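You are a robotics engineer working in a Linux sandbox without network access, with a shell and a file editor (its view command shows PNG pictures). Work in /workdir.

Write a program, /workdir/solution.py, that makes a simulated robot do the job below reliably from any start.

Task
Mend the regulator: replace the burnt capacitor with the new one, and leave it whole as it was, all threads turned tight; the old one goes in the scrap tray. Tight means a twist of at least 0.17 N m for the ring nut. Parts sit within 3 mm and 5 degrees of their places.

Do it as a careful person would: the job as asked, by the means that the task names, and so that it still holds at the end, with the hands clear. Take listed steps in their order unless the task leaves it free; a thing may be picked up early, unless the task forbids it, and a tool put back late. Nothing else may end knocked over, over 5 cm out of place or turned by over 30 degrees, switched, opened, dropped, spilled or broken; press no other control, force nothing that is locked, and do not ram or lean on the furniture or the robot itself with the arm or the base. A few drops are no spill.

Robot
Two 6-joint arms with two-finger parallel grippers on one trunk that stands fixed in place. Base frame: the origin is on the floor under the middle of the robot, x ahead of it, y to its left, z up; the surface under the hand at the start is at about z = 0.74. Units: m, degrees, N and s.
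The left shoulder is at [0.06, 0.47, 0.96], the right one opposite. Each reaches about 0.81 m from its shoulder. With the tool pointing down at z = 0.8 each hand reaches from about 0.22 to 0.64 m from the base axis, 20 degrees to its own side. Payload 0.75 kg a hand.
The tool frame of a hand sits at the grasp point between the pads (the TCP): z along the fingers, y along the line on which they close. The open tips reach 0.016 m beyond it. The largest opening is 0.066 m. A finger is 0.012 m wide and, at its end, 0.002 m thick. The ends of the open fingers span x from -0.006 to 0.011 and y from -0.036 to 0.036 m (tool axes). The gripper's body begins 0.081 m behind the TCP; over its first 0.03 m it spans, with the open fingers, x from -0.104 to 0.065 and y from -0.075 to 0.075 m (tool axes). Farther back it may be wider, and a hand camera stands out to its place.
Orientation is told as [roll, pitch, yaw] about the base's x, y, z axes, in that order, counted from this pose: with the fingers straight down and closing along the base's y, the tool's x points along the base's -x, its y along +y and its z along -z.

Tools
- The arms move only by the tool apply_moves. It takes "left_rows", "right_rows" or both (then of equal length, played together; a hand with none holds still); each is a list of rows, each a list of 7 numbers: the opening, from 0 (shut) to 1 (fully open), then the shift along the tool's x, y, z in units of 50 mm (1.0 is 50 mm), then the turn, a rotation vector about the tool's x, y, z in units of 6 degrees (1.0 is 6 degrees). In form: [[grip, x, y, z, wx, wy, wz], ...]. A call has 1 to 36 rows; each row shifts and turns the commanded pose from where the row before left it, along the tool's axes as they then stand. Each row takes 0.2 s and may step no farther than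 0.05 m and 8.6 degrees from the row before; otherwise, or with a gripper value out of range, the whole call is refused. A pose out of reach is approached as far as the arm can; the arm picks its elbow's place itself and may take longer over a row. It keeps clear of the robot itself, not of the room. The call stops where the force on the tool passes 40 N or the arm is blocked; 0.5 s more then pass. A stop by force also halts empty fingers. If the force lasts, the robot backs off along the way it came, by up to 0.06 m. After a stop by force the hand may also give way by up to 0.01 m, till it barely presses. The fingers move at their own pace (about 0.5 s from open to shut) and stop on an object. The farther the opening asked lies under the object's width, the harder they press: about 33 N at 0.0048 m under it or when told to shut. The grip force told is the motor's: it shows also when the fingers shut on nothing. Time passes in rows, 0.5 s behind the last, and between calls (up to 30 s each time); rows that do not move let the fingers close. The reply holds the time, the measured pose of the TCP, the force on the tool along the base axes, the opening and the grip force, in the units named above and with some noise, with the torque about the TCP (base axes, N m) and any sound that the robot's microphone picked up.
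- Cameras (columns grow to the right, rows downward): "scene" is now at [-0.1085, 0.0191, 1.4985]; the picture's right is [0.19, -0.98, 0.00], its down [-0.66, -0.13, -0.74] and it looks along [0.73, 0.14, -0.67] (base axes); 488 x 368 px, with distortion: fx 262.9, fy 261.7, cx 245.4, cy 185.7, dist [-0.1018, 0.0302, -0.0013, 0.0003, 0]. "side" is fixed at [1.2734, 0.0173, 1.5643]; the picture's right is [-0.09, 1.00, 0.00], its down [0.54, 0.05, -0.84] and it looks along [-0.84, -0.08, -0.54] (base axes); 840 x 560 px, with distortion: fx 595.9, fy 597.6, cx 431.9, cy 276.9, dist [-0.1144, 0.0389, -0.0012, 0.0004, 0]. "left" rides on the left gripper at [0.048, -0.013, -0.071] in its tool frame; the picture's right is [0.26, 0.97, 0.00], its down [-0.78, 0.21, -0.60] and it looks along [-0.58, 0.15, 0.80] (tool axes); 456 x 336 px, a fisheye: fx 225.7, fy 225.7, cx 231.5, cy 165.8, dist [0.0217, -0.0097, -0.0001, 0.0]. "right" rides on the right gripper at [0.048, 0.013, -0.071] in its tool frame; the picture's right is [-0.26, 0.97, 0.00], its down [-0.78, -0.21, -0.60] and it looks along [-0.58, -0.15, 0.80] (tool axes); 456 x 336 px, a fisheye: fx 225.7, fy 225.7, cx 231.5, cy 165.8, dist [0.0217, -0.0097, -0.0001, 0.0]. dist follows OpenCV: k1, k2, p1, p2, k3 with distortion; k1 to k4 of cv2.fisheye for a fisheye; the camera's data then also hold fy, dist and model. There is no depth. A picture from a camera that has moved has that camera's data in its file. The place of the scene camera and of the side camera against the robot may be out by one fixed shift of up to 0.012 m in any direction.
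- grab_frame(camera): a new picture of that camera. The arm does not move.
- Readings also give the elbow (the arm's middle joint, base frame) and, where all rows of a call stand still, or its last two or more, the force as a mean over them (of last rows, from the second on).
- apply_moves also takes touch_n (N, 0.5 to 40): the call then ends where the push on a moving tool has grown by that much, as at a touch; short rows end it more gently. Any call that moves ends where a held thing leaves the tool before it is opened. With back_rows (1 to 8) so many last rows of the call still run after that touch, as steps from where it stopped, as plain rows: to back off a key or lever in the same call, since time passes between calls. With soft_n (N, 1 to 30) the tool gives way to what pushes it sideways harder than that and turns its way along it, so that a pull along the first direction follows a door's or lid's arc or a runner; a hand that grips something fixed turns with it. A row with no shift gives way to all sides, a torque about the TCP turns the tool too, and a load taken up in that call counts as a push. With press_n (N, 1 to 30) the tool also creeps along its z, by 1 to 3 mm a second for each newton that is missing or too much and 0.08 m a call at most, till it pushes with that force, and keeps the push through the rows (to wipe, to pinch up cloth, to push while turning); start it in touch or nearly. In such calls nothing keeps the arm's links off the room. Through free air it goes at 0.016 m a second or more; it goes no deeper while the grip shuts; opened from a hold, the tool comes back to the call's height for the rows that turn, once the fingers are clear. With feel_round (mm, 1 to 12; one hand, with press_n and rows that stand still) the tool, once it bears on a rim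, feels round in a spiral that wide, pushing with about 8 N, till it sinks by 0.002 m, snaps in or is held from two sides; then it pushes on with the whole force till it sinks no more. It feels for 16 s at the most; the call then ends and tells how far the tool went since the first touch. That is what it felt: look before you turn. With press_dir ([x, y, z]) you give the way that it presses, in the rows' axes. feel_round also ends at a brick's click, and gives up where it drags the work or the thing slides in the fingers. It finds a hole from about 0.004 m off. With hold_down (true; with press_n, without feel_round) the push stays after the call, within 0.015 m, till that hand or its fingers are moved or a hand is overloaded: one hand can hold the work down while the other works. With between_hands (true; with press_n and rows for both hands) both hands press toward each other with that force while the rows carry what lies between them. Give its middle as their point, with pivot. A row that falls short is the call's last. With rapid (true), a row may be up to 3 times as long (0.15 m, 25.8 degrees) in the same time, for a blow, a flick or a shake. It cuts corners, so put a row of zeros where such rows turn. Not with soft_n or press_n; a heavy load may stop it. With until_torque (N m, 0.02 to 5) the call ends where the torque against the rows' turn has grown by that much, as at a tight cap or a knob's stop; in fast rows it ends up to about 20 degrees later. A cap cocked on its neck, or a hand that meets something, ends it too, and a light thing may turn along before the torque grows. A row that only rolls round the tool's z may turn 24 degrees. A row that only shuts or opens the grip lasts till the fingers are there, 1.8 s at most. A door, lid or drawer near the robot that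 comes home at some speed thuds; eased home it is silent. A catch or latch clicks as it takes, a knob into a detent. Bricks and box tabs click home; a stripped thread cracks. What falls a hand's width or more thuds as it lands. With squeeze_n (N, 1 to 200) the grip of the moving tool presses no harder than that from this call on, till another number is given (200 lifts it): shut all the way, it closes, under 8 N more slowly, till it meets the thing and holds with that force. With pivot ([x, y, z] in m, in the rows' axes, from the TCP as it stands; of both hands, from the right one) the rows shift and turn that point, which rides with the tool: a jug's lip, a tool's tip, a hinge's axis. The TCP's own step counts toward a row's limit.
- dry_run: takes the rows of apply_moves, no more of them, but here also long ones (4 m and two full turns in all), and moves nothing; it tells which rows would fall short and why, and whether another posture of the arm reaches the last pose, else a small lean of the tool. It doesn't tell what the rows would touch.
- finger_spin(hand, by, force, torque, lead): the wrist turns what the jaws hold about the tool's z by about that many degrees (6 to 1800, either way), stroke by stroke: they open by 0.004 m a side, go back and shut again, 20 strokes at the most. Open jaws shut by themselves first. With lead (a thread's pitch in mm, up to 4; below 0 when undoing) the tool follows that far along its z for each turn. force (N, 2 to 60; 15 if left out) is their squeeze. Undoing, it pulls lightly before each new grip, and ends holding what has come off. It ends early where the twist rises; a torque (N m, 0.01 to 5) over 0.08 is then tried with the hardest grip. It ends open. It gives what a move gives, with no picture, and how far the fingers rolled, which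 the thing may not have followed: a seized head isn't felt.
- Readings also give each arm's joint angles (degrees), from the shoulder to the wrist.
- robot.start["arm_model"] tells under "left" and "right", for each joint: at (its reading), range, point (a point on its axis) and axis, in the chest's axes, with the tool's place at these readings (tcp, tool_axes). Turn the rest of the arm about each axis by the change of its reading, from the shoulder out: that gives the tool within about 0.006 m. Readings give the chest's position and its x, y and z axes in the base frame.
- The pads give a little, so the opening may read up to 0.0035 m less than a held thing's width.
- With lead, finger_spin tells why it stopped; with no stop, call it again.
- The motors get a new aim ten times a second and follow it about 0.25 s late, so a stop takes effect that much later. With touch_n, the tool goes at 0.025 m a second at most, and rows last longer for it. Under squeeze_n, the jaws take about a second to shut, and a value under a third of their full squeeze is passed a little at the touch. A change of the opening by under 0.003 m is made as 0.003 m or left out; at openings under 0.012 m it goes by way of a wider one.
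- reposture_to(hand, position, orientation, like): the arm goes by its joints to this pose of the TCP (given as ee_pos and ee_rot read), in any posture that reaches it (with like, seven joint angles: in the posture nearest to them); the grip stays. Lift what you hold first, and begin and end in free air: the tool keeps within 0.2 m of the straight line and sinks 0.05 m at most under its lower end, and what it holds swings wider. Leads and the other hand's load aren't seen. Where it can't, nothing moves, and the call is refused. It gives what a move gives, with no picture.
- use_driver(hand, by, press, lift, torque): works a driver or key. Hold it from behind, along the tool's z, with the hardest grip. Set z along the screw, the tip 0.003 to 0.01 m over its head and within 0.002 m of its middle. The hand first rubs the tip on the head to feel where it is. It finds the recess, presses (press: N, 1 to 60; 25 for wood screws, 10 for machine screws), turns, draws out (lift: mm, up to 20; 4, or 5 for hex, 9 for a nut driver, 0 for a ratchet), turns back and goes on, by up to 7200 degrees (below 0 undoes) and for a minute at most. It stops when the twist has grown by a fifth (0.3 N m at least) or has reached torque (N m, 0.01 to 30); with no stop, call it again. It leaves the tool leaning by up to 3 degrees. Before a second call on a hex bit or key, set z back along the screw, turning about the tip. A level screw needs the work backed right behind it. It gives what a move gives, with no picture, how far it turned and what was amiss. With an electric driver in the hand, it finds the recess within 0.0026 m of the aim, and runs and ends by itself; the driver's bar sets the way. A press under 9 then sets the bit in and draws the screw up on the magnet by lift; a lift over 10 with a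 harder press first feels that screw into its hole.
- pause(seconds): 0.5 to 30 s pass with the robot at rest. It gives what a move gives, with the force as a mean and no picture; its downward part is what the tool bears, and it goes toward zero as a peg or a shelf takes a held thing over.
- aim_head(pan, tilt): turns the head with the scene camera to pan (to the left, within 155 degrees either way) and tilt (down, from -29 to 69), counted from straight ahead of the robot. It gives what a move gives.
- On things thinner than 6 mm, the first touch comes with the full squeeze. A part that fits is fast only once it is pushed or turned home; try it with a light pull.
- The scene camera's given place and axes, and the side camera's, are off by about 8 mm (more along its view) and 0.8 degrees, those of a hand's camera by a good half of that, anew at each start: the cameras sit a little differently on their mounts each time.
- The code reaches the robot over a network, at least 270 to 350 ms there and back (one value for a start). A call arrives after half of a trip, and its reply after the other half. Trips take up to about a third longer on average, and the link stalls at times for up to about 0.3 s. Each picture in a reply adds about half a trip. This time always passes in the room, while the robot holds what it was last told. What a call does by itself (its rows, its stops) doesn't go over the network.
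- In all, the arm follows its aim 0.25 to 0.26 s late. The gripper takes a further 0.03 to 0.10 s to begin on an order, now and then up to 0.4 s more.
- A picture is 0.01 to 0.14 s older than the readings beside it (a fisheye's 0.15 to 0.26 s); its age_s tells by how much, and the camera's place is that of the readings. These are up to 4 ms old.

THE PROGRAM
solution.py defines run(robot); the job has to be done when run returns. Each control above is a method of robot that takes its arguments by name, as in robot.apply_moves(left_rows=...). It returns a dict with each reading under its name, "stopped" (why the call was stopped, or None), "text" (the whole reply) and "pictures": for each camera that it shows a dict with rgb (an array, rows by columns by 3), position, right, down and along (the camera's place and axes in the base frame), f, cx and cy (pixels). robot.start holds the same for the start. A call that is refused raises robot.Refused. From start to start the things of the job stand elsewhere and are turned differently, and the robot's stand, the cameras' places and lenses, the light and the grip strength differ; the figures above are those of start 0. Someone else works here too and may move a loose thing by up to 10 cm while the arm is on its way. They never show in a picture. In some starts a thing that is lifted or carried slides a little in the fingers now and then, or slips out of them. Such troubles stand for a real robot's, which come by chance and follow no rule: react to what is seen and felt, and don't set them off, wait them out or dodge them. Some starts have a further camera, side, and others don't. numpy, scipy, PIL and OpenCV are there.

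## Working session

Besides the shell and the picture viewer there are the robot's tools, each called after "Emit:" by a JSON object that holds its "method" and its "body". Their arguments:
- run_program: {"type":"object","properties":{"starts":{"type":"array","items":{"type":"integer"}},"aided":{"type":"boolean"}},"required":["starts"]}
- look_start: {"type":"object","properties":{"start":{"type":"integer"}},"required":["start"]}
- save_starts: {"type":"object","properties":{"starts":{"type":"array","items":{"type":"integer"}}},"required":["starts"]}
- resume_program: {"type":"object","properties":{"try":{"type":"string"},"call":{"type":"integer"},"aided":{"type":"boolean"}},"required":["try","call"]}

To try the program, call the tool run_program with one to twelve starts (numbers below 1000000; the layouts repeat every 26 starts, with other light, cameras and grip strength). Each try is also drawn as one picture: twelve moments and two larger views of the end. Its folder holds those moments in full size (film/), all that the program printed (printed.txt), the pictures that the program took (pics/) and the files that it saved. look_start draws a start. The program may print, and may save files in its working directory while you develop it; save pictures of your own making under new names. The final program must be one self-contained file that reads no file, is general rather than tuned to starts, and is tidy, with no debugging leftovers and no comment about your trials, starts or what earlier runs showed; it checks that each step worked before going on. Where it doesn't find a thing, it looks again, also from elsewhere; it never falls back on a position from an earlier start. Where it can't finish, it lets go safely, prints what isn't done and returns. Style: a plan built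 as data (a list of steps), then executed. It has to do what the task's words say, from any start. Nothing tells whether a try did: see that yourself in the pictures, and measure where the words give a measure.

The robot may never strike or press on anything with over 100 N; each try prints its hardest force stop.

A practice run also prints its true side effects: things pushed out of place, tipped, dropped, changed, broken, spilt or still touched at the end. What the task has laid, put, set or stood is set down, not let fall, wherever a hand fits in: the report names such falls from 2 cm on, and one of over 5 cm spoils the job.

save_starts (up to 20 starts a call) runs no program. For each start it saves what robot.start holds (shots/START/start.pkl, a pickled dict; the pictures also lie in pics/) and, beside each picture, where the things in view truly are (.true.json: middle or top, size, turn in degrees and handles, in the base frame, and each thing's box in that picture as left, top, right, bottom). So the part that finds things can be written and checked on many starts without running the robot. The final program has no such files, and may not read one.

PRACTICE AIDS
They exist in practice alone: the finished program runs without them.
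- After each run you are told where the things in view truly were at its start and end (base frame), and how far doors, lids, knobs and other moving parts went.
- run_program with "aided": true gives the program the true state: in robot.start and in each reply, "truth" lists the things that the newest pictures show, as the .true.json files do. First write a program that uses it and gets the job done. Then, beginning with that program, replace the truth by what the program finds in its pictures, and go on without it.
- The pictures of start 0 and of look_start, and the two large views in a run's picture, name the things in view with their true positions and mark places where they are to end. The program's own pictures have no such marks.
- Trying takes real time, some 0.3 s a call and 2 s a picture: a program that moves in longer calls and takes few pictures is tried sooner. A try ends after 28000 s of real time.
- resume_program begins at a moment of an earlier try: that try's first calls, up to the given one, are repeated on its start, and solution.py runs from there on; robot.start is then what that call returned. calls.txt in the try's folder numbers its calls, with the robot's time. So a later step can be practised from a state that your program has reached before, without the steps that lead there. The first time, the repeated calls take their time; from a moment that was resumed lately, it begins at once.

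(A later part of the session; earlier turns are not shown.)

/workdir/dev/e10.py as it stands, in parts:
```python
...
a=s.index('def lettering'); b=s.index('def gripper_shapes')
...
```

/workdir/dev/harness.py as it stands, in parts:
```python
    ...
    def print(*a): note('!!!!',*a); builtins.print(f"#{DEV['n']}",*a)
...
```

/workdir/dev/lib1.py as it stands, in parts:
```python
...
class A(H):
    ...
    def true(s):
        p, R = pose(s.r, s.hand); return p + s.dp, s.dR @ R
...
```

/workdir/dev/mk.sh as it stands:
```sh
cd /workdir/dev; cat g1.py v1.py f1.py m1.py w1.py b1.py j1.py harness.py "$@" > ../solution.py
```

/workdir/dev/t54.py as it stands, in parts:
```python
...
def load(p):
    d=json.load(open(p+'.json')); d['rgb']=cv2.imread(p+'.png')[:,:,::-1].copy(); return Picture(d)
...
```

Emit:
{"method": "run_program", "body": {"starts": [73,74,75,76,77,78,79,80,81,82,83,84]}}

```text
start 73: the program ran to its end; ended at 933 s after 500 calls; force stops 0; side effects: none; picture: runs/055_start73/film.png
truly, at the start (base frame, m): regulator cover middle [0.442, 0.065, 0.79], turned -90.0 degrees; new capacitor middle [0.427, -0.075, 0.781], turned -90.0 degrees; ring nut middle [0.442, 0.035, 0.81], turned -90.0 degrees; speed knob middle [0.442, 0.035, 0.825], turned -90.0 degrees; scrap tray top [0.442, -0.17, 0.768], turned -90.0 degrees; regulator base middle [0.442, 0.065, 0.795], turned -90.0 degrees; scrap tray middle [0.442, -0.17, 0.776], turned -90.0 degrees; brown job board middle [0.527, 0.065, 0.755], turned -90.0 degrees
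truly, at the end (base frame, m): regulator cover middle [0.442, 0.066, 0.79], turned -90.0 degrees; new capacitor middle [0.441, 0.088, 0.785], turned -90.0 degrees; speed knob middle [0.442, 0.036, 0.825], turned -90.0 degrees; burnt capacitor middle [0.431, -0.17, 0.777], turned -144.0 degrees; scrap tray top [0.442, -0.17, 0.768], turned -90.0 degrees; scrap tray middle [0.442, -0.17, 0.776], turned -90.0 degrees; regulator base middle [0.441, 0.066, 0.795], turned -90.0 degrees; brown job board middle [0.527, 0.065, 0.755], turned -90.0 degrees
The regulator is mended.

start 74: the program ran to its end; ended at 988 s after 494 calls; force stops 0; side effects: none; picture: runs/055_start74/film.png
truly, at the start (base frame, m): regulator cover middle [0.442, 0.115, 0.79], turned -90.0 degrees; new capacitor middle [0.427, -0.025, 0.781], turned -90.0 degrees; ring nut middle [0.442, 0.085, 0.81], turned -90.0 degrees; speed knob middle [0.442, 0.085, 0.825], turned -90.0 degrees; scrap tray top [0.442, -0.12, 0.768], turned -90.0 degrees; scrap tray middle [0.442, -0.12, 0.776], turned -90.0 degrees; regulator base middle [0.442, 0.115, 0.795], turned -90.0 degrees; brown job board middle [0.527, 0.115, 0.755], turned -90.0 degrees
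truly, at the end (base frame, m): regulator cover middle [0.443, 0.115, 0.79], turned -90.0 degrees; new capacitor middle [0.443, 0.137, 0.785], turned -90.0 degrees; speed knob middle [0.443, 0.085, 0.825], turned -91.0 degrees; burnt capacitor middle [0.436, -0.115, 0.777], turned -121.0 degrees; scrap tray top [0.442, -0.12, 0.768], turned -90.0 degrees; scrap tray middle [0.442, -0.12, 0.776], turned -90.0 degrees; regulator base middle [0.443, 0.115, 0.795], turned -90.0 degrees; brown job board middle [0.527, 0.115, 0.755], turned -90.0 degrees
refit cover: the cover has been moved
The regulator is mended.

start 75: the program ran to its end; ended at 954 s after 488 calls; force stops 0; side effects: none; picture: runs/055_start75/film.png
truly, at the start (base frame, m): regulator cover middle [0.442, 0.065, 0.79], turned -90.0 degrees; new capacitor middle [0.427, -0.075, 0.781], turned -90.0 degrees; ring nut middle [0.442, 0.035, 0.81], turned -90.0 degrees; speed knob middle [0.442, 0.035, 0.825], turned -90.0 degrees; scrap tray top [0.442, -0.17, 0.768], turned -90.0 degrees; scrap tray middle [0.442, -0.17, 0.776], turned -90.0 degrees; regulator base middle [0.442, 0.065, 0.795], turned -90.0 degrees; brown job board middle [0.527, 0.065, 0.755], turned -90.0 degrees; blue work shorts middle [0.69, -0.447, 0.744], its own corners (two of the hem, then the upper outer ends) [[0.454, -0.263, 0.742], [0.453, -0.274, 0.748], [0.931, -0.392, 0.747], [0.931, -0.388, 0.738]], the middle of its top edge [0.93, -0.587, 0.74], 53% lying open
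truly, at the end (base frame, m): regulator cover middle [0.442, 0.067, 0.79], turned -90.0 degrees; new capacitor middle [0.442, 0.089, 0.785], turned -90.0 degrees; speed knob middle [0.442, 0.037, 0.825], turned -90.0 degrees; burnt capacitor middle [0.434, -0.171, 0.777], turned -153.0 degrees; scrap tray top [0.442, -0.17, 0.768], turned -90.0 degrees; scrap tray middle [0.442, -0.17, 0.776], turned -90.0 degrees; regulator base middle [0.442, 0.067, 0.795], turned -90.0 degrees
The regulator is mended.

start 76: the program ran to its end; ended at 901 s after 479 calls; force stops 0; side effects: none; picture: runs/055_start76/film.png
truly, at the start (base frame, m): regulator cover middle [0.442, 0.115, 0.79], turned -90.0 degrees; new capacitor middle [0.427, -0.025, 0.781], turned -90.0 degrees; ring nut middle [0.442, 0.085, 0.81], turned -90.0 degrees; speed knob middle [0.442, 0.085, 0.825], turned -90.0 degrees; scrap tray top [0.442, -0.12, 0.768], turned -90.0 degrees; scrap tray middle [0.442, -0.12, 0.776], turned -90.0 degrees; regulator base middle [0.442, 0.115, 0.795], turned -90.0 degrees; brown job board middle [0.527, 0.115, 0.755], turned -90.0 degrees
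truly, at the end (base frame, m): regulator cover middle [0.444, 0.115, 0.79], turned -91.0 degrees; new capacitor middle [0.444, 0.137, 0.785], turned -91.0 degrees; speed knob middle [0.444, 0.085, 0.825], turned -90.0 degrees; burnt capacitor middle [0.436, -0.116, 0.777], turned -122.0 degrees; scrap tray top [0.442, -0.12, 0.768], turned -90.0 degrees; scrap tray middle [0.442, -0.12, 0.776], turned -90.0 degrees; regulator base middle [0.444, 0.115, 0.795], turned -91.0 degrees; brown job board middle [0.527, 0.115, 0.755], turned -90.0 degrees
The regulator is mended.

start 77: the program ran to its end; ended at 995 s after 510 calls; force stops 0; side effects: none; picture: runs/055_start77/film.png
truly, at the start (base frame, m): regulator cover middle [0.442, 0.115, 0.79], turned -90.0 degrees; new capacitor middle [0.427, -0.025, 0.781], turned -90.0 degrees; ring nut middle [0.442, 0.085, 0.81], turned -90.0 degrees; speed knob middle [0.442, 0.085, 0.825], turned -90.0 degrees; scrap tray top [0.442, -0.12, 0.768], turned -90.0 degrees; scrap tray middle [0.442, -0.12, 0.776], turned -90.0 degrees; regulator base middle [0.442, 0.115, 0.795], turned -90.0 degrees; brown job board middle [0.527, 0.115, 0.755], turned -90.0 degrees
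truly, at the end (base frame, m): regulator cover middle [0.441, 0.116, 0.79], turned -90.0 degrees; new capacitor middle [0.441, 0.138, 0.785], turned -90.0 degrees; ring nut middle [0.441, 0.086, 0.81], turned 8.0 degrees; speed knob middle [0.441, 0.086, 0.825], turned -90.0 degrees; burnt capacitor middle [0.422, -0.132, 0.777], turned 93.0 degrees; scrap tray top [0.442, -0.12, 0.768], turned -90.0 degrees; scrap tray middle [0.442, -0.12, 0.776], turned -90.0 degrees; regulator base middle [0.441, 0.116, 0.795], turned -90.0 degrees; brown job board middle [0.527, 0.115, 0.755], turned -90.0 degrees
replace: the regulator slipped out of the fingers
The regulator is mended.

start 78: the program ran to its end; ended at 946 s after 502 calls; force stops 0; side effects: none; picture: runs/055_start78/film.png
truly, at the start (base frame, m): regulator cover middle [0.442, 0.215, 0.79], turned -90.0 degrees; new capacitor middle [0.427, 0.075, 0.781], turned -90.0 degrees; ring nut middle [0.442, 0.185, 0.81], turned -90.0 degrees; speed knob middle [0.442, 0.185, 0.825], turned -90.0 degrees; scrap tray top [0.442, -0.02, 0.768], turned -90.0 degrees; scrap tray middle [0.442, -0.02, 0.776], turned -90.0 degrees; regulator base middle [0.442, 0.215, 0.795], turned -90.0 degrees; brown job board middle [0.527, 0.215, 0.755], turned -90.0 degrees
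truly, at the end (base frame, m): regulator cover middle [0.442, 0.216, 0.79], turned -90.0 degrees; new capacitor middle [0.442, 0.239, 0.785], turned -90.0 degrees; ring nut middle [0.442, 0.187, 0.81], turned 31.0 degrees; speed knob middle [0.442, 0.187, 0.825], turned -91.0 degrees; burnt capacitor middle [0.435, -0.036, 0.777], turned 139.0 degrees; scrap tray top [0.442, -0.02, 0.768], turned -90.0 degrees; regulator base middle [0.442, 0.217, 0.795], turned -90.0 degrees; brown job board middle [0.527, 0.215, 0.755], turned -90.0 degrees; scrap tray middle [0.442, -0.02, 0.776], turned -90.0 degrees
The regulator is mended.

start 79: the program ran to its end; ended at 930 s after 492 calls; force stops 0; side effects: none; picture: runs/055_start79/film.png
truly, at the start (base frame, m): regulator cover middle [0.442, 0.015, 0.79], turned -90.0 degrees; new capacitor middle [0.427, -0.125, 0.781], turned -90.0 degrees; speed knob middle [0.442, -0.015, 0.825], turned -90.0 degrees; scrap tray top [0.442, -0.22, 0.768], turned -90.0 degrees; regulator base middle [0.442, 0.015, 0.795], turned -90.0 degrees; brown job board middle [0.527, 0.015, 0.755], turned -90.0 degrees; scrap tray middle [0.442, -0.22, 0.776], turned -90.0 degrees
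truly, at the end (base frame, m): regulator cover middle [0.441, 0.018, 0.79], turned -90.0 degrees; new capacitor middle [0.441, 0.039, 0.785], turned -90.0 degrees; speed knob middle [0.441, -0.013, 0.825], turned -91.0 degrees; burnt capacitor middle [0.427, -0.24, 0.777], turned -32.0 degrees; scrap tray top [0.442, -0.22, 0.768], turned -90.0 degrees; scrap tray middle [0.442, -0.22, 0.776], turned -90.0 degrees; regulator base middle [0.441, 0.017, 0.795], turned -90.0 degrees
The regulator is mended.

start 80: the program ran to its end; ended at 907 s after 476 calls; force stops 0; side effects: none; picture: runs/055_start80/film.png
truly, at the start (base frame, m): regulator cover middle [0.492, 0.165, 0.79], turned -90.0 degrees; new capacitor middle [0.477, 0.025, 0.781], turned -90.0 degrees; ring nut middle [0.492, 0.135, 0.81], turned -90.0 degrees; speed knob middle [0.492, 0.135, 0.825], turned -90.0 degrees; scrap tray top [0.492, -0.07, 0.768], turned -90.0 degrees; scrap tray middle [0.492, -0.07, 0.776], turned -90.0 degrees; regulator base middle [0.492, 0.165, 0.795], turned -90.0 degrees; brown job board middle [0.577, 0.165, 0.755], turned -90.0 degrees
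truly, at the end (base frame, m): regulator cover middle [0.491, 0.165, 0.79], turned -90.0 degrees; new capacitor middle [0.49, 0.186, 0.785], turned -90.0 degrees; speed knob middle [0.491, 0.134, 0.825], turned -91.0 degrees; burnt capacitor middle [0.477, -0.092, 0.777], turned -33.0 degrees; scrap tray top [0.492, -0.07, 0.768], turned -90.0 degrees; regulator base middle [0.491, 0.164, 0.795], turned -90.0 degrees; scrap tray middle [0.492, -0.07, 0.776], turned -90.0 degrees; brown job board middle [0.577, 0.165, 0.755], turned -90.0 degrees
The regulator is mended.

start 81: the program ran to its end; ended at 1060 s after 544 calls; force stops 0; side effects: none; picture: runs/055_start81/film.png
truly, at the start (base frame, m): regulator cover middle [0.492, 0.115, 0.79], turned -90.0 degrees; new capacitor middle [0.477, -0.025, 0.781], turned -90.0 degrees; speed knob middle [0.492, 0.085, 0.825], turned -90.0 degrees; scrap tray top [0.492, -0.12, 0.768], turned -90.0 degrees; scrap tray middle [0.492, -0.12, 0.776], turned -90.0 degrees; regulator base middle [0.492, 0.115, 0.795], turned -90.0 degrees; brown job board middle [0.577, 0.115, 0.755], turned -90.0 degrees
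truly, at the end (base frame, m): regulator cover middle [0.491, 0.116, 0.79], turned -90.0 degrees; new capacitor middle [0.491, 0.138, 0.785], turned -90.0 degrees; speed knob middle [0.491, 0.086, 0.825], turned -90.0 degrees; burnt capacitor middle [0.478, -0.14, 0.777], turned -43.0 degrees; scrap tray top [0.492, -0.12, 0.768], turned -90.0 degrees; scrap tray middle [0.492, -0.12, 0.776], turned -90.0 degrees; regulator base middle [0.491, 0.116, 0.795], turned -90.0 degrees
bring: the regulator slipped out of the fingers
bring: the regulator slipped out of the fingers
The regulator is mended.

start 82: the program ran to its end; ended at 968 s after 493 calls; force stops 0; side effects: none; picture: runs/055_start82/film.png
truly, at the start (base frame, m): regulator cover middle [0.442, 0.115, 0.79], turned -90.0 degrees; new capacitor middle [0.427, -0.025, 0.781], turned -90.0 degrees; ring nut middle [0.442, 0.085, 0.81], turned -90.0 degrees; speed knob middle [0.442, 0.085, 0.825], turned -90.0 degrees; scrap tray top [0.442, -0.12, 0.768], turned -90.0 degrees; regulator base middle [0.442, 0.115, 0.795], turned -90.0 degrees; brown job board middle [0.527, 0.115, 0.755], turned -90.0 degrees; scrap tray middle [0.442, -0.12, 0.776], turned -90.0 degrees
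truly, at the end (base frame, m): regulator cover middle [0.441, 0.117, 0.79], turned -90.0 degrees; new capacitor middle [0.44, 0.139, 0.785], turned -90.0 degrees; ring nut middle [0.441, 0.087, 0.81], turned 22.0 degrees; speed knob middle [0.441, 0.087, 0.825], turned -91.0 degrees; burnt capacitor middle [0.446, -0.128, 0.777], turned -154.0 degrees; scrap tray top [0.442, -0.12, 0.768], turned -90.0 degrees; scrap tray middle [0.442, -0.12, 0.776], turned -90.0 degrees; regulator base middle [0.441, 0.117, 0.795], turned -90.0 degrees; brown job board middle [0.527, 0.115, 0.755], turned -90.0 degrees
The regulator is mended.

start 83: the program ran to its end; ended at 877 s after 485 calls; force stops 0; side effects: none; picture: runs/055_start83/film.png
truly, at the start (base frame, m): regulator cover middle [0.492, 0.165, 0.79], turned -90.0 degrees; new capacitor middle [0.477, 0.025, 0.781], turned -90.0 degrees; speed knob middle [0.492, 0.135, 0.825], turned -90.0 degrees; scrap tray top [0.492, -0.07, 0.768], turned -90.0 degrees; regulator base middle [0.492, 0.165, 0.795], turned -90.0 degrees; scrap tray middle [0.492, -0.07, 0.776], turned -90.0 degrees; brown job board middle [0.577, 0.165, 0.755], turned -90.0 degrees
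truly, at the end (base frame, m): regulator cover middle [0.491, 0.166, 0.79], turned -90.0 degrees; new capacitor middle [0.491, 0.188, 0.785], turned -90.0 degrees; speed knob middle [0.491, 0.136, 0.825], turned -91.0 degrees; burnt capacitor middle [0.49, -0.067, 0.777], turned -119.0 degrees; scrap tray top [0.492, -0.07, 0.768], turned -90.0 degrees; regulator base middle [0.491, 0.166, 0.795], turned -90.0 degrees; scrap tray middle [0.492, -0.07, 0.776], turned -90.0 degrees; brown job board middle [0.577, 0.165, 0.755], turned -90.0 degrees
The regulator is mended.

start 84: the program ran to its end; ended at 925 s after 480 calls; force stops 0; side effects: none; picture: runs/055_start84/film.png
truly, at the start (base frame, m): regulator cover middle [0.542, 0.215, 0.79], turned -90.0 degrees; new capacitor middle [0.527, 0.075, 0.781], turned -90.0 degrees; ring nut middle [0.542, 0.185, 0.81], turned -90.0 degrees; speed knob middle [0.542, 0.185, 0.825], turned -90.0 degrees; scrap tray top [0.542, -0.02, 0.768], turned -90.0 degrees; regulator base middle [0.542, 0.215, 0.795], turned -90.0 degrees; scrap tray middle [0.542, -0.02, 0.776], turned -90.0 degrees; brown job board middle [0.627, 0.215, 0.755], turned -90.0 degrees
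truly, at the end (base frame, m): regulator cover middle [0.541, 0.215, 0.79], turned -90.0 degrees; new capacitor middle [0.542, 0.237, 0.785], turned -90.0 degrees; ring nut middle [0.541, 0.185, 0.81], turned 22.0 degrees; speed knob middle [0.541, 0.185, 0.825], turned -91.0 degrees; burnt capacitor middle [0.534, -0.037, 0.777], turned -138.0 degrees; scrap tray top [0.542, -0.02, 0.768], turned -90.0 degrees; regulator base middle [0.541, 0.215, 0.795], turned -90.0 degrees; brown job board middle [0.627, 0.215, 0.755], turned -90.0 degrees; scrap tray middle [0.542, -0.02, 0.776], turned -90.0 degrees
The regulator is mended.
```

View /workdir/runs/055_start75/film.png

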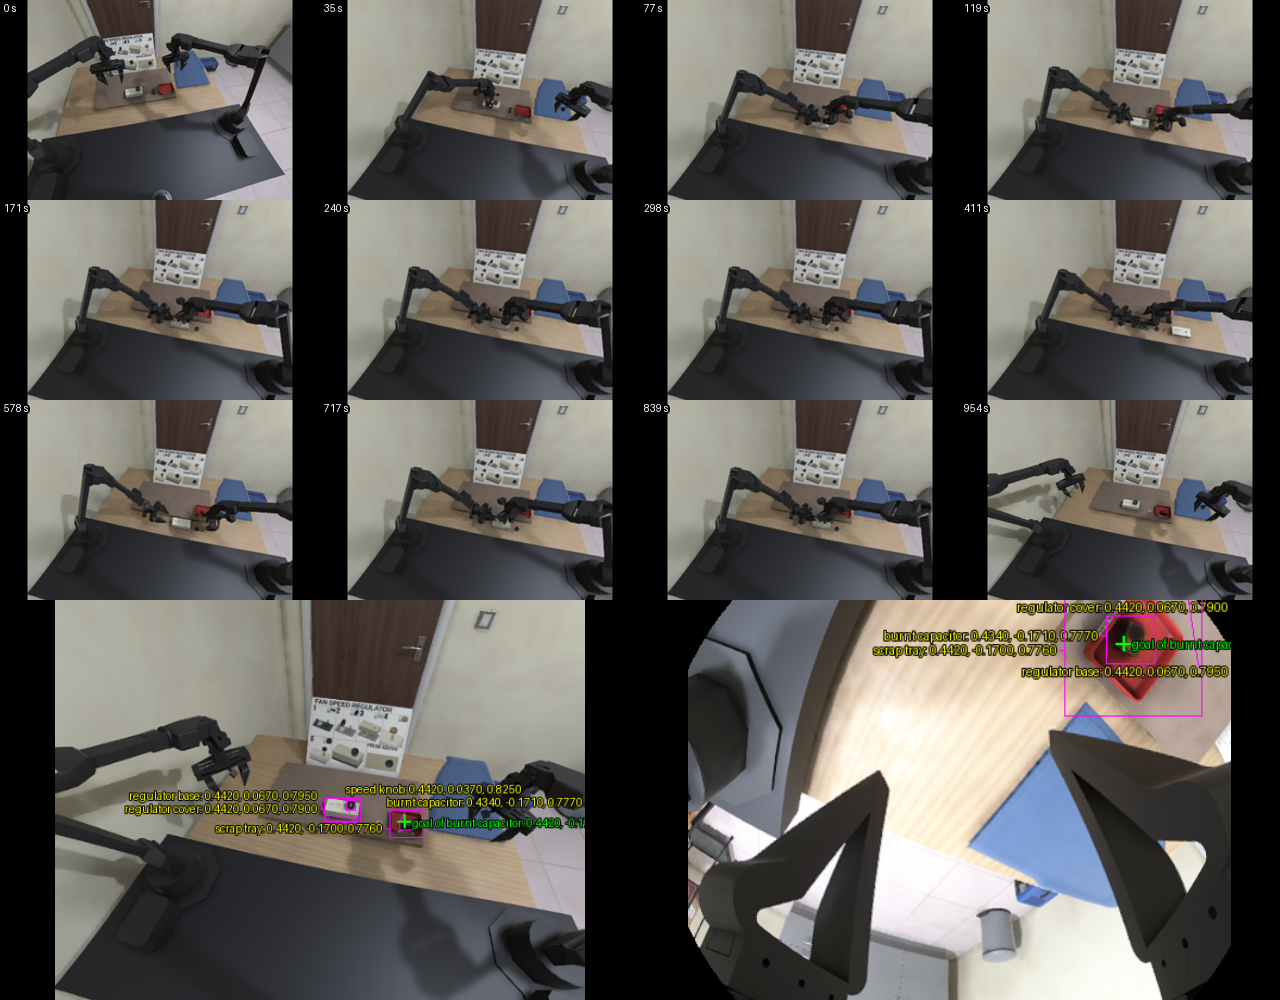

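```bash
cd /workdir; cp solution.py dev/final055.py; ls shots | tr '\n' ' '; ls shots/0; python3 - <<'EOF'
import json,glob,collections
seen=collections.defaultdict(list)
for f in glob.glob('shots/*/**/*.true.json',recursive=True):
    d=json.load(open(f)); s=f.split('/')[1]
    for t in (d if isinstance(d,list) else d.get('things',d)):
        if isinstance(t,dict) and 'centre' in t:
            seen[t['name']].append((s,tuple(round(x,2) for x in t['centre']),tuple(t.get('size',[]))))
for n,v in seen.items():
    v=sorted(set(v)); print(n,len(v),v[:3] if len(v)<25 else '')
EOF
```

```text
0 1 10 11 12 13 14 15 16 17 18 19 2 20 21 22 23 24 25 3 4 5 6 7 8 9 pics
start.pkl
regulator cover 26 
new capacitor 26 
speed knob 26 
scrap tray 26 
regulator base 26 
brown job board 25 
ring nut 14 [('0', (0.44, 0.18, 0.81), (0.025, 0.025, 0.009)), ('1', (0.44, -0.01, 0.81), (0.025, 0.025, 0.009)), ('11', (0.44, 0.09, 0.81), (0.025, 0.025, 0.009))]
leaflet 1 [('19', (0.8, 0.07, 0.87), (0.42, 0.193, 0.265))]
```

Emit:
{"method": "save_starts", "body": {"starts": [1000,1001,1002,1003,1004,1005,1006,1007,1008,1009,1010,1011,1012,1013,1014,1015,1016,1017,1018,1019]}}

```text
shots/1000: start.pkl, pics/000_scene.true.json, pics/000_right.true.json, pics/000_left.true.json, pics/000_side.true.json
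shots/1001: start.pkl, pics/000_scene.true.json, pics/000_right.true.json, pics/000_left.true.json, pics/000_side.true.json
shots/1002: start.pkl, pics/000_scene.true.json, pics/000_right.true.json, pics/000_left.true.json, pics/000_side.true.json
shots/1003: start.pkl, pics/000_scene.true.json, pics/000_right.true.json, pics/000_left.true.json, pics/000_side.true.json
shots/1004: start.pkl, pics/000_scene.true.json, pics/000_right.true.json, pics/000_left.true.json, pics/000_side.true.json
shots/1005: start.pkl, pics/000_scene.true.json, pics/000_right.true.json, pics/000_left.true.json, pics/000_side.true.json
shots/1006: start.pkl, pics/000_scene.true.json, pics/000_right.true.json, pics/000_left.true.json, pics/000_side.true.json
shots/1007: start.pkl, pics/000_scene.true.json, pics/000_right.true.json, pics/000_left.true.json, pics/000_side.true.json
shots/1008: start.pkl, pics/000_scene.true.json, pics/000_right.true.json, pics/000_left.true.json, pics/000_side.true.json
shots/1009: start.pkl, pics/000_scene.true.json, pics/000_right.true.json, pics/000_left.true.json, pics/000_side.true.json
shots/1010: start.pkl, pics/000_scene.true.json, pics/000_right.true.json, pics/000_left.true.json, pics/000_side.true.json
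shots/1011: start.pkl, pics/000_scene.true.json, pics/000_right.true.json, pics/000_left.true.json, pics/000_side.true.json
shots/1012: start.pkl, pics/000_scene.true.json, pics/000_right.true.json, pics/000_left.true.json, pics/000_side.true.json
shots/1013: start.pkl, pics/000_scene.true.json, pics/000_right.true.json, pics/000_left.true.json, pics/000_side.true.json
shots/1014: start.pkl, pics/000_scene.true.json, pics/000_right.true.json, pics/000_left.true.json, pics/000_side.true.json
shots/1015: start.pkl, pics/000_scene.true.json, pics/000_right.true.json, pics/000_left.true.json, pics/000_side.true.json
shots/1016: start.pkl, pics/000_scene.true.json, pics/000_right.true.json, pics/000_left.true.json, pics/000_side.true.json
shots/1017: start.pkl, pics/000_scene.true.json, pics/000_right.true.json, pics/000_left.true.json, pics/000_side.true.json
shots/1018: start.pkl, pics/000_scene.true.json, pics/000_right.true.json, pics/000_left.true.json, pics/000_side.true.json
shots/1019: start.pkl, pics/000_scene.true.json, pics/000_right.true.json, pics/000_left.true.json, pics/000_side.true.json
```

```bash
cd /workdir; python3 - <<'EOF'
import cv2,numpy as np,glob
ims=[]
for s in range(1000,1020):
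    im=cv2.imread(f'shots/{s}/pics/000_scene.png'); im=cv2.resize(im,(390,294),interpolation=cv2.INTER_AREA)
    cv2.putText(im,f'{s} ({s%26})',(5,20),0,.6,(0,255,255),2); ims.append(im)
cv2.imwrite('v/a.png',np.vstack([np.hstack(ims[i:i+5]) for i in range(0,20,5)]))
EOF
```

```text
(no output)
```

View /workdir/v/a.png

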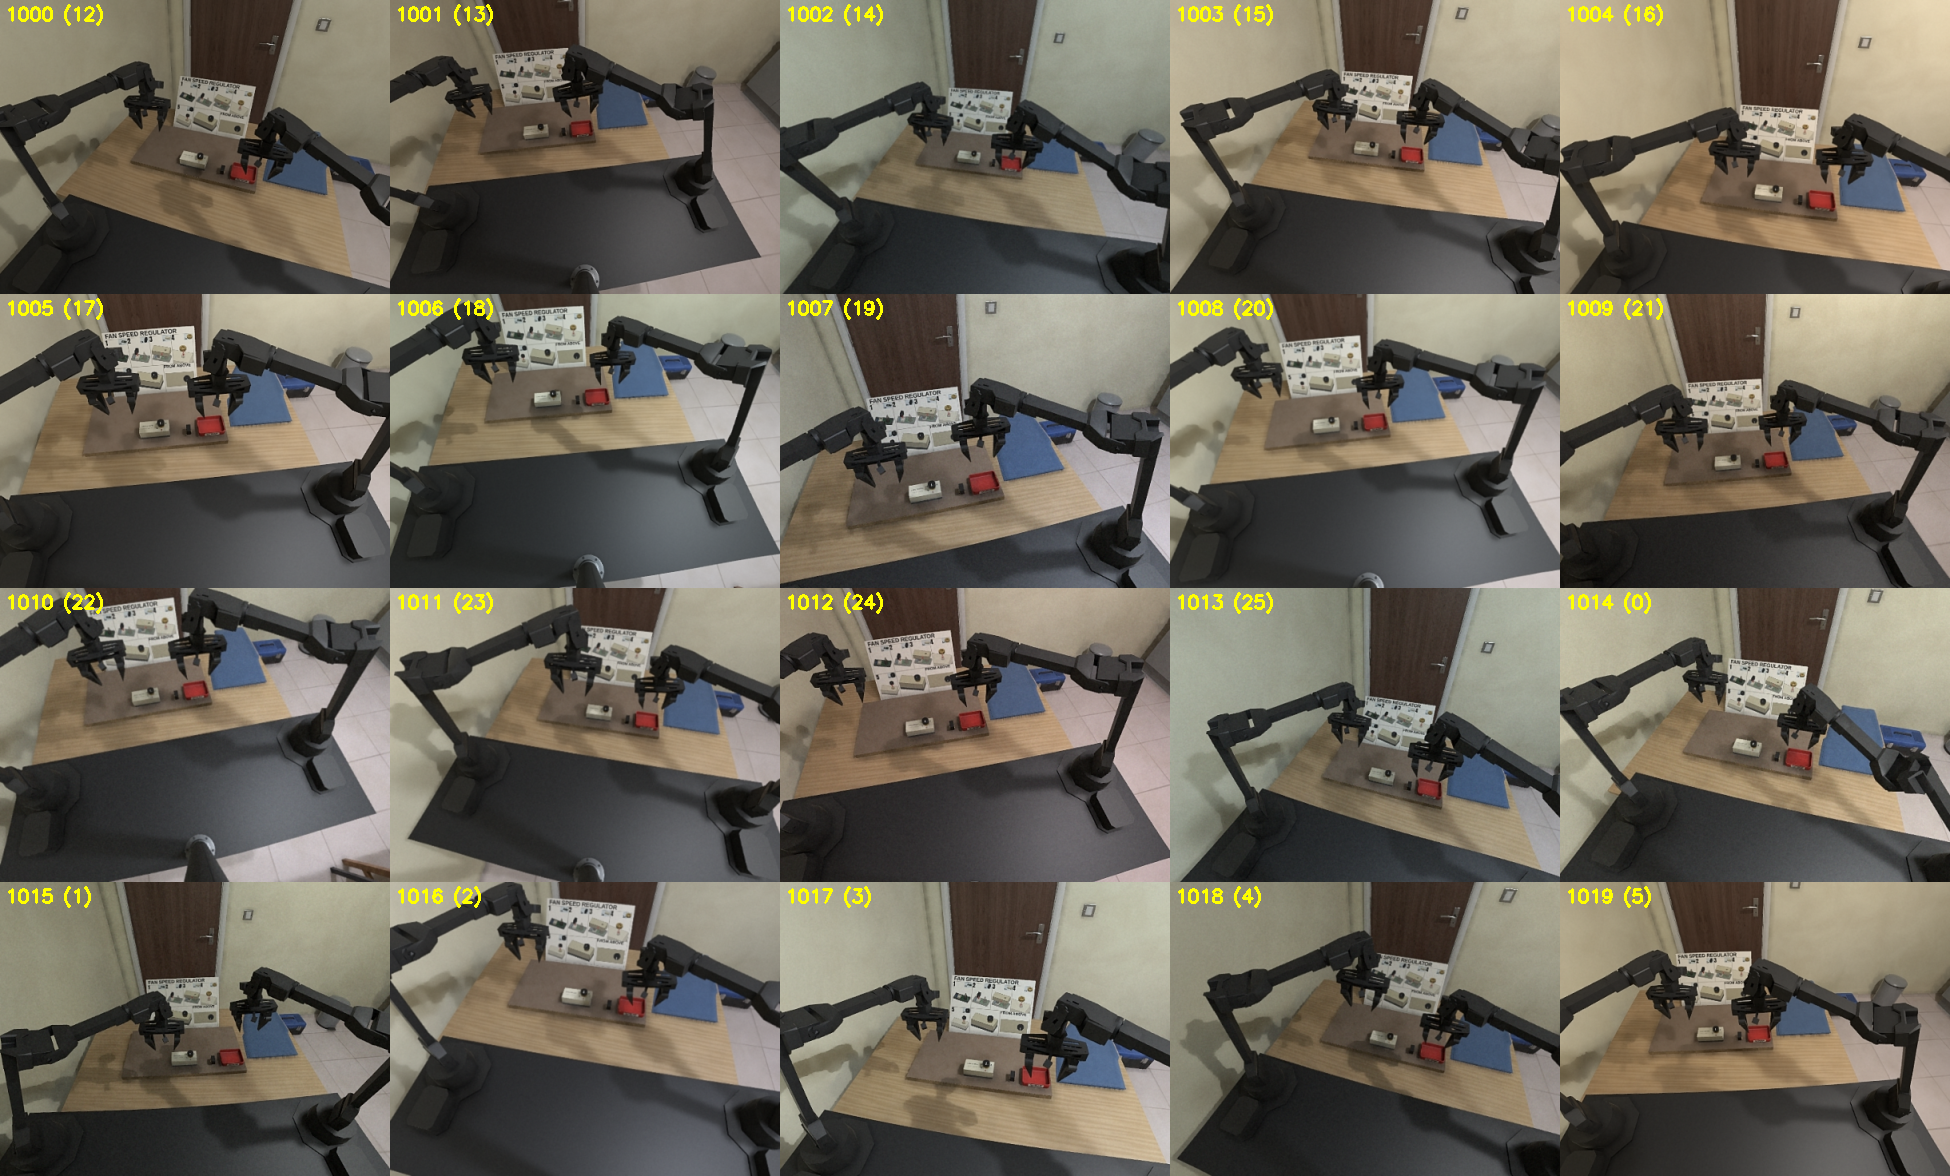

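```bash
cd /workdir; df -h . | tail -1; du -sh runs; sh dev/mk.sh
```

```text
/dev/vda        252G  8.0G   74G  10% /
6.3G	runs
```

Emit:
{"method": "run_program", "body": {"starts": [85,86,87,88,89,90,91,92,93,94,95,96], "aided": true}}

```text
start 85: the program ran to its end; ended at 954 s after 506 calls; force stops 0; side effects: none; picture: runs/057_start85/film.png
truly, at the start (base frame, m): regulator cover middle [0.442, 0.165, 0.79], turned -90.0 degrees; new capacitor middle [0.427, 0.025, 0.781], turned -90.0 degrees; ring nut middle [0.442, 0.135, 0.81], turned -90.0 degrees; speed knob middle [0.442, 0.135, 0.825], turned -90.0 degrees; scrap tray top [0.442, -0.07, 0.768], turned -90.0 degrees; scrap tray middle [0.442, -0.07, 0.776], turned -90.0 degrees; regulator base middle [0.442, 0.165, 0.795], turned -90.0 degrees; brown job board middle [0.527, 0.165, 0.755], turned -90.0 degrees
truly, at the end (base frame, m): regulator cover middle [0.443, 0.165, 0.79], turned -90.0 degrees; new capacitor middle [0.442, 0.187, 0.785], turned 90.0 degrees; speed knob middle [0.443, 0.135, 0.825], turned -90.0 degrees; burnt capacitor middle [0.436, -0.066, 0.777], turned -122.0 degrees; scrap tray top [0.442, -0.07, 0.768], turned -90.0 degrees; regulator base middle [0.443, 0.165, 0.795], turned -90.0 degrees; scrap tray middle [0.442, -0.07, 0.776], turned -90.0 degrees; brown job board middle [0.527, 0.165, 0.755], turned -90.0 degrees
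#244 refit new capacitor: the new capacitor has been moved
#506 The regulator is mended.

start 86: the program ran to its end; ended at 955 s after 511 calls; force stops 0; side effects: none; picture: runs/057_start86/film.png
truly, at the start (base frame, m): regulator cover middle [0.542, 0.165, 0.79], turned -90.0 degrees; new capacitor middle [0.527, 0.025, 0.781], turned -90.0 degrees; speed knob middle [0.542, 0.135, 0.825], turned -90.0 degrees; scrap tray top [0.542, -0.07, 0.768], turned -90.0 degrees; scrap tray middle [0.542, -0.07, 0.776], turned -90.0 degrees; regulator base middle [0.542, 0.165, 0.795], turned -90.0 degrees; brown job board middle [0.627, 0.165, 0.755], turned -90.0 degrees
truly, at the end (base frame, m): regulator cover middle [0.542, 0.165, 0.79], turned -90.0 degrees; new capacitor middle [0.542, 0.187, 0.785], turned -90.0 degrees; speed knob middle [0.542, 0.135, 0.825], turned -89.0 degrees; burnt capacitor middle [0.532, -0.065, 0.777], turned -158.0 degrees; scrap tray top [0.542, -0.07, 0.768], turned -90.0 degrees; regulator base middle [0.542, 0.165, 0.795], turned -90.0 degrees; scrap tray middle [0.542, -0.07, 0.776], turned -90.0 degrees
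#511 The regulator is mended.

start 87: the program ran to its end; ended at 963 s after 514 calls; force stops 0; side effects: none; picture: runs/057_start87/film.png
truly, at the start (base frame, m): regulator cover middle [0.492, 0.115, 0.79], turned -90.0 degrees; new capacitor middle [0.477, -0.025, 0.781], turned -90.0 degrees; speed knob middle [0.492, 0.085, 0.825], turned -90.0 degrees; scrap tray top [0.492, -0.12, 0.768], turned -90.0 degrees; scrap tray middle [0.492, -0.12, 0.776], turned -90.0 degrees; regulator base middle [0.492, 0.115, 0.795], turned -90.0 degrees; brown job board middle [0.577, 0.115, 0.755], turned -90.0 degrees
truly, at the end (base frame, m): regulator cover middle [0.492, 0.116, 0.79], turned -90.0 degrees; new capacitor middle [0.492, 0.138, 0.785], turned -90.0 degrees; speed knob middle [0.492, 0.086, 0.825], turned -90.0 degrees; burnt capacitor middle [0.496, -0.125, 0.777], turned -158.0 degrees; scrap tray top [0.492, -0.12, 0.768], turned -90.0 degrees; scrap tray middle [0.492, -0.12, 0.776], turned -90.0 degrees; regulator base middle [0.492, 0.116, 0.795], turned -90.0 degrees; brown job board middle [0.577, 0.115, 0.755], turned -90.0 degrees
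#514 The regulator is mended.

start 88: the program ran to its end; ended at 958 s after 511 calls; force stops 0; side effects: none; picture: runs/057_start88/film.png
truly, at the start (base frame, m): regulator cover middle [0.442, 0.065, 0.79], turned -90.0 degrees; new capacitor middle [0.427, -0.075, 0.781], turned -90.0 degrees; speed knob middle [0.442, 0.035, 0.825], turned -90.0 degrees; scrap tray top [0.442, -0.17, 0.768], turned -90.0 degrees; regulator base middle [0.442, 0.065, 0.795], turned -90.0 degrees; brown job board middle [0.527, 0.065, 0.755], turned -90.0 degrees; scrap tray middle [0.442, -0.17, 0.776], turned -90.0 degrees
truly, at the end (base frame, m): regulator cover middle [0.441, 0.066, 0.79], turned -90.0 degrees; new capacitor middle [0.44, 0.088, 0.785], turned -90.0 degrees; speed knob middle [0.44, 0.036, 0.825], turned -91.0 degrees; burnt capacitor middle [0.434, -0.166, 0.777], turned -123.0 degrees; scrap tray top [0.442, -0.17, 0.768], turned -90.0 degrees; scrap tray middle [0.442, -0.17, 0.776], turned -90.0 degrees; regulator base middle [0.44, 0.066, 0.795], turned -90.0 degrees
#511 The regulator is mended.

start 89: the program ran to its end; ended at 716 s after 82 calls; force stops 0; side effects: regulator base tipped; regulator base was pushed out of place; picture: runs/057_start89/film.png
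truly, at the start (base frame, m): regulator cover middle [0.442, 0.115, 0.79], turned -90.0 degrees; new capacitor middle [0.427, -0.025, 0.781], turned -90.0 degrees; ring nut middle [0.442, 0.085, 0.81], turned -90.0 degrees; speed knob middle [0.442, 0.085, 0.825], turned -90.0 degrees; scrap tray top [0.442, -0.12, 0.768], turned -90.0 degrees; regulator base middle [0.442, 0.115, 0.795], turned -90.0 degrees; scrap tray middle [0.442, -0.12, 0.776], turned -90.0 degrees; brown job board middle [0.527, 0.115, 0.755], turned -90.0 degrees
truly, at the end (base frame, m): regulator cover middle [0.286, 0.017, 0.769], turned -88.0 degrees; new capacitor middle [0.427, -0.025, 0.781], turned -90.0 degrees; ring nut middle [0.267, -0.014, 0.769], turned -88.0 degrees; speed knob middle [0.252, -0.015, 0.769], turned -88.0 degrees; scrap tray top [0.442, -0.12, 0.768], turned -90.0 degrees; scrap tray middle [0.442, -0.12, 0.776], turned -90.0 degrees; regulator base middle [0.281, 0.016, 0.769], turned -88.0 degrees; brown job board middle [0.527, 0.115, 0.755], turned -90.0 degrees
#16 bring: the regulator slipped out of the fingers
#24 bring: the regulator was not found
#32 bring: the regulator was not found
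#40 bring: the regulator was not found
#48 bring: the regulator was not found
#56 bring: the regulator was not found
#64 bring: the regulator was not found
#72 bring: the regulator was not found
#80 bring: the regulator was not found
#82 Not done: bring, remove knob, remove nut, remove cover, remove burnt capacitor, refit new capacitor, refit cover, refit nut, fasten, refit knob, replace, withdraw

start 90: the program ran to its end; ended at 915 s after 476 calls; force stops 0; side effects: none; picture: runs/057_start90/film.png
truly, at the start (base frame, m): regulator cover middle [0.542, 0.215, 0.79], turned -90.0 degrees; new capacitor middle [0.527, 0.075, 0.781], turned -90.0 degrees; speed knob middle [0.542, 0.185, 0.825], turned -90.0 degrees; scrap tray top [0.542, -0.02, 0.768], turned -90.0 degrees; regulator base middle [0.542, 0.215, 0.795], turned -90.0 degrees; scrap tray middle [0.542, -0.02, 0.776], turned -90.0 degrees; brown job board middle [0.627, 0.215, 0.755], turned -90.0 degrees
truly, at the end (base frame, m): regulator cover middle [0.544, 0.214, 0.79], turned -91.0 degrees; new capacitor middle [0.544, 0.236, 0.785], turned -90.0 degrees; speed knob middle [0.544, 0.184, 0.825], turned -91.0 degrees; burnt capacitor middle [0.533, -0.036, 0.777], turned -109.0 degrees; scrap tray top [0.542, -0.02, 0.768], turned -90.0 degrees; regulator base middle [0.544, 0.214, 0.795], turned -90.0 degrees; brown job board middle [0.627, 0.215, 0.755], turned -90.0 degrees; scrap tray middle [0.542, -0.02, 0.776], turned -90.0 degrees
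#476 The regulator is mended.

start 91: the program ran to its end; ended at 1011 s after 522 calls; force stops 0; side effects: none; picture: runs/057_start91/film.png
truly, at the start (base frame, m): regulator cover middle [0.442, 0.165, 0.79], turned -90.0 degrees; new capacitor middle [0.427, 0.025, 0.781], turned -90.0 degrees; ring nut middle [0.442, 0.135, 0.81], turned -90.0 degrees; speed knob middle [0.442, 0.135, 0.825], turned -90.0 degrees; scrap tray top [0.442, -0.07, 0.768], turned -90.0 degrees; scrap tray middle [0.442, -0.07, 0.776], turned -90.0 degrees; regulator base middle [0.442, 0.165, 0.795], turned -90.0 degrees; brown job board middle [0.527, 0.165, 0.755], turned -90.0 degrees
truly, at the end (base frame, m): regulator cover middle [0.442, 0.164, 0.79], turned -91.0 degrees; new capacitor middle [0.442, 0.186, 0.785], turned -90.0 degrees; ring nut middle [0.442, 0.134, 0.81], turned 27.0 degrees; speed knob middle [0.442, 0.134, 0.825], turned -90.0 degrees; burnt capacitor middle [0.434, -0.086, 0.777], turned 127.0 degrees; scrap tray top [0.442, -0.07, 0.768], turned -90.0 degrees; regulator base middle [0.442, 0.164, 0.795], turned -90.0 degrees; scrap tray middle [0.442, -0.07, 0.776], turned -90.0 degrees; brown job board middle [0.527, 0.165, 0.755], turned -90.0 degrees
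#279 refit new capacitor: the new capacitor does not go home
#522 The regulator is mended.

start 92: the program ran to its end; ended at 978 s after 501 calls; force stops 0; side effects: none; picture: runs/057_start92/film.png
truly, at the start (base frame, m): regulator cover middle [0.542, 0.165, 0.79], turned -90.0 degrees; new capacitor middle [0.527, 0.025, 0.781], turned -90.0 degrees; speed knob middle [0.542, 0.135, 0.825], turned -90.0 degrees; scrap tray top [0.542, -0.07, 0.768], turned -90.0 degrees; scrap tray middle [0.542, -0.07, 0.776], turned -90.0 degrees; regulator base middle [0.542, 0.165, 0.795], turned -90.0 degrees; brown job board middle [0.627, 0.165, 0.755], turned -90.0 degrees
truly, at the end (base frame, m): regulator cover middle [0.541, 0.166, 0.79], turned -90.0 degrees; new capacitor middle [0.541, 0.188, 0.785], turned -90.0 degrees; speed knob middle [0.541, 0.136, 0.825], turned -91.0 degrees; burnt capacitor middle [0.532, -0.088, 0.777], turned -109.0 degrees; scrap tray top [0.542, -0.07, 0.768], turned -90.0 degrees; regulator base middle [0.541, 0.166, 0.795], turned -90.0 degrees; scrap tray middle [0.542, -0.07, 0.776], turned -90.0 degrees
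#260 refit new capacitor: the new capacitor does not go home
#501 The regulator is mended.

start 93: the program ran to its end; ended at 1068 s after 530 calls; force stops 0; side effects: none; picture: runs/057_start93/film.png
truly, at the start (base frame, m): regulator cover middle [0.492, 0.115, 0.79], turned -90.0 degrees; new capacitor middle [0.477, -0.025, 0.781], turned -90.0 degrees; ring nut middle [0.492, 0.085, 0.81], turned -90.0 degrees; speed knob middle [0.492, 0.085, 0.825], turned -90.0 degrees; scrap tray top [0.492, -0.12, 0.768], turned -90.0 degrees; scrap tray middle [0.492, -0.12, 0.776], turned -90.0 degrees; regulator base middle [0.492, 0.115, 0.795], turned -90.0 degrees; brown job board middle [0.577, 0.115, 0.755], turned -90.0 degrees
truly, at the end (base frame, m): regulator cover middle [0.492, 0.116, 0.79], turned -90.0 degrees; new capacitor middle [0.491, 0.137, 0.785], turned -90.0 degrees; ring nut middle [0.492, 0.085, 0.81], turned 26.0 degrees; speed knob middle [0.492, 0.085, 0.825], turned -90.0 degrees; burnt capacitor middle [0.479, -0.14, 0.777], turned -44.0 degrees; scrap tray top [0.492, -0.12, 0.768], turned -90.0 degrees; scrap tray middle [0.492, -0.12, 0.776], turned -90.0 degrees; regulator base middle [0.492, 0.115, 0.795], turned -90.0 degrees; brown job board middle [0.577, 0.115, 0.755], turned -90.0 degrees
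#282 refit cover: the cover slipped out of the fingers
#530 The regulator is mended.

start 94: the program ran to its end; ended at 1005 s after 504 calls; force stops 0; side effects: none; picture: runs/057_start94/film.png
truly, at the start (base frame, m): regulator cover middle [0.442, 0.065, 0.79], turned -90.0 degrees; new capacitor middle [0.427, -0.075, 0.781], turned -90.0 degrees; speed knob middle [0.442, 0.035, 0.825], turned -90.0 degrees; scrap tray top [0.442, -0.17, 0.768], turned -90.0 degrees; scrap tray middle [0.442, -0.17, 0.776], turned -90.0 degrees; regulator base middle [0.442, 0.065, 0.795], turned -90.0 degrees; brown job board middle [0.527, 0.065, 0.755], turned -90.0 degrees
truly, at the end (base frame, m): regulator cover middle [0.442, 0.065, 0.79], turned -90.0 degrees; new capacitor middle [0.441, 0.087, 0.785], turned 90.0 degrees; speed knob middle [0.441, 0.035, 0.825], turned -91.0 degrees; burnt capacitor middle [0.445, -0.18, 0.777], turned -171.0 degrees; scrap tray top [0.442, -0.17, 0.768], turned -90.0 degrees; scrap tray middle [0.442, -0.17, 0.776], turned -90.0 degrees; regulator base middle [0.442, 0.065, 0.795], turned -90.0 degrees
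#241 refit new capacitor: the new capacitor has been moved
#504 The regulator is mended.

start 95: the program ran to its end; ended at 1022 s after 521 calls; force stops 0; side effects: none; picture: runs/057_start95/film.png
truly, at the start (base frame, m): regulator cover middle [0.442, 0.115, 0.79], turned -90.0 degrees; new capacitor middle [0.427, -0.025, 0.781], turned -90.0 degrees; ring nut middle [0.442, 0.085, 0.81], turned -90.0 degrees; speed knob middle [0.442, 0.085, 0.825], turned -90.0 degrees; scrap tray top [0.442, -0.12, 0.768], turned -90.0 degrees; scrap tray middle [0.442, -0.12, 0.776], turned -90.0 degrees; regulator base middle [0.442, 0.115, 0.795], turned -90.0 degrees; brown job board middle [0.527, 0.115, 0.755], turned -90.0 degrees
truly, at the end (base frame, m): regulator cover middle [0.442, 0.115, 0.79], turned -90.0 degrees; new capacitor middle [0.441, 0.137, 0.785], turned -90.0 degrees; speed knob middle [0.442, 0.085, 0.825], turned -91.0 degrees; burnt capacitor middle [0.432, -0.143, 0.777], turned -36.0 degrees; scrap tray top [0.442, -0.12, 0.768], turned -90.0 degrees; scrap tray middle [0.442, -0.12, 0.776], turned -90.0 degrees; regulator base middle [0.442, 0.115, 0.795], turned -90.0 degrees; brown job board middle [0.527, 0.115, 0.755], turned -90.0 degrees
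#272 refit cover: the cover has been moved
#521 The regulator is mended.

start 96: the program ran to its end; ended at 992 s after 517 calls; force stops 0; side effects: none; picture: runs/057_start96/film.png
truly, at the start (base frame, m): regulator cover middle [0.492, 0.115, 0.79], turned -90.0 degrees; new capacitor middle [0.477, -0.025, 0.781], turned -90.0 degrees; speed knob middle [0.492, 0.085, 0.825], turned -90.0 degrees; scrap tray top [0.492, -0.12, 0.768], turned -90.0 degrees; scrap tray middle [0.492, -0.12, 0.776], turned -90.0 degrees; regulator base middle [0.492, 0.115, 0.795], turned -90.0 degrees
truly, at the end (base frame, m): regulator cover middle [0.493, 0.115, 0.79], turned -89.0 degrees; new capacitor middle [0.492, 0.137, 0.785], turned -89.0 degrees; speed knob middle [0.493, 0.085, 0.825], turned -89.0 degrees; burnt capacitor middle [0.488, -0.116, 0.777], turned -124.0 degrees; scrap tray top [0.492, -0.12, 0.768], turned -90.0 degrees; scrap tray middle [0.492, -0.12, 0.776], turned -90.0 degrees; regulator base middle [0.493, 0.115, 0.795], turned -89.0 degrees; brown job board middle [0.577, 0.115, 0.755], turned -90.0 degrees
#269 refit new capacitor: the new capacitor does not go home
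#517 The regulator is mended.
```

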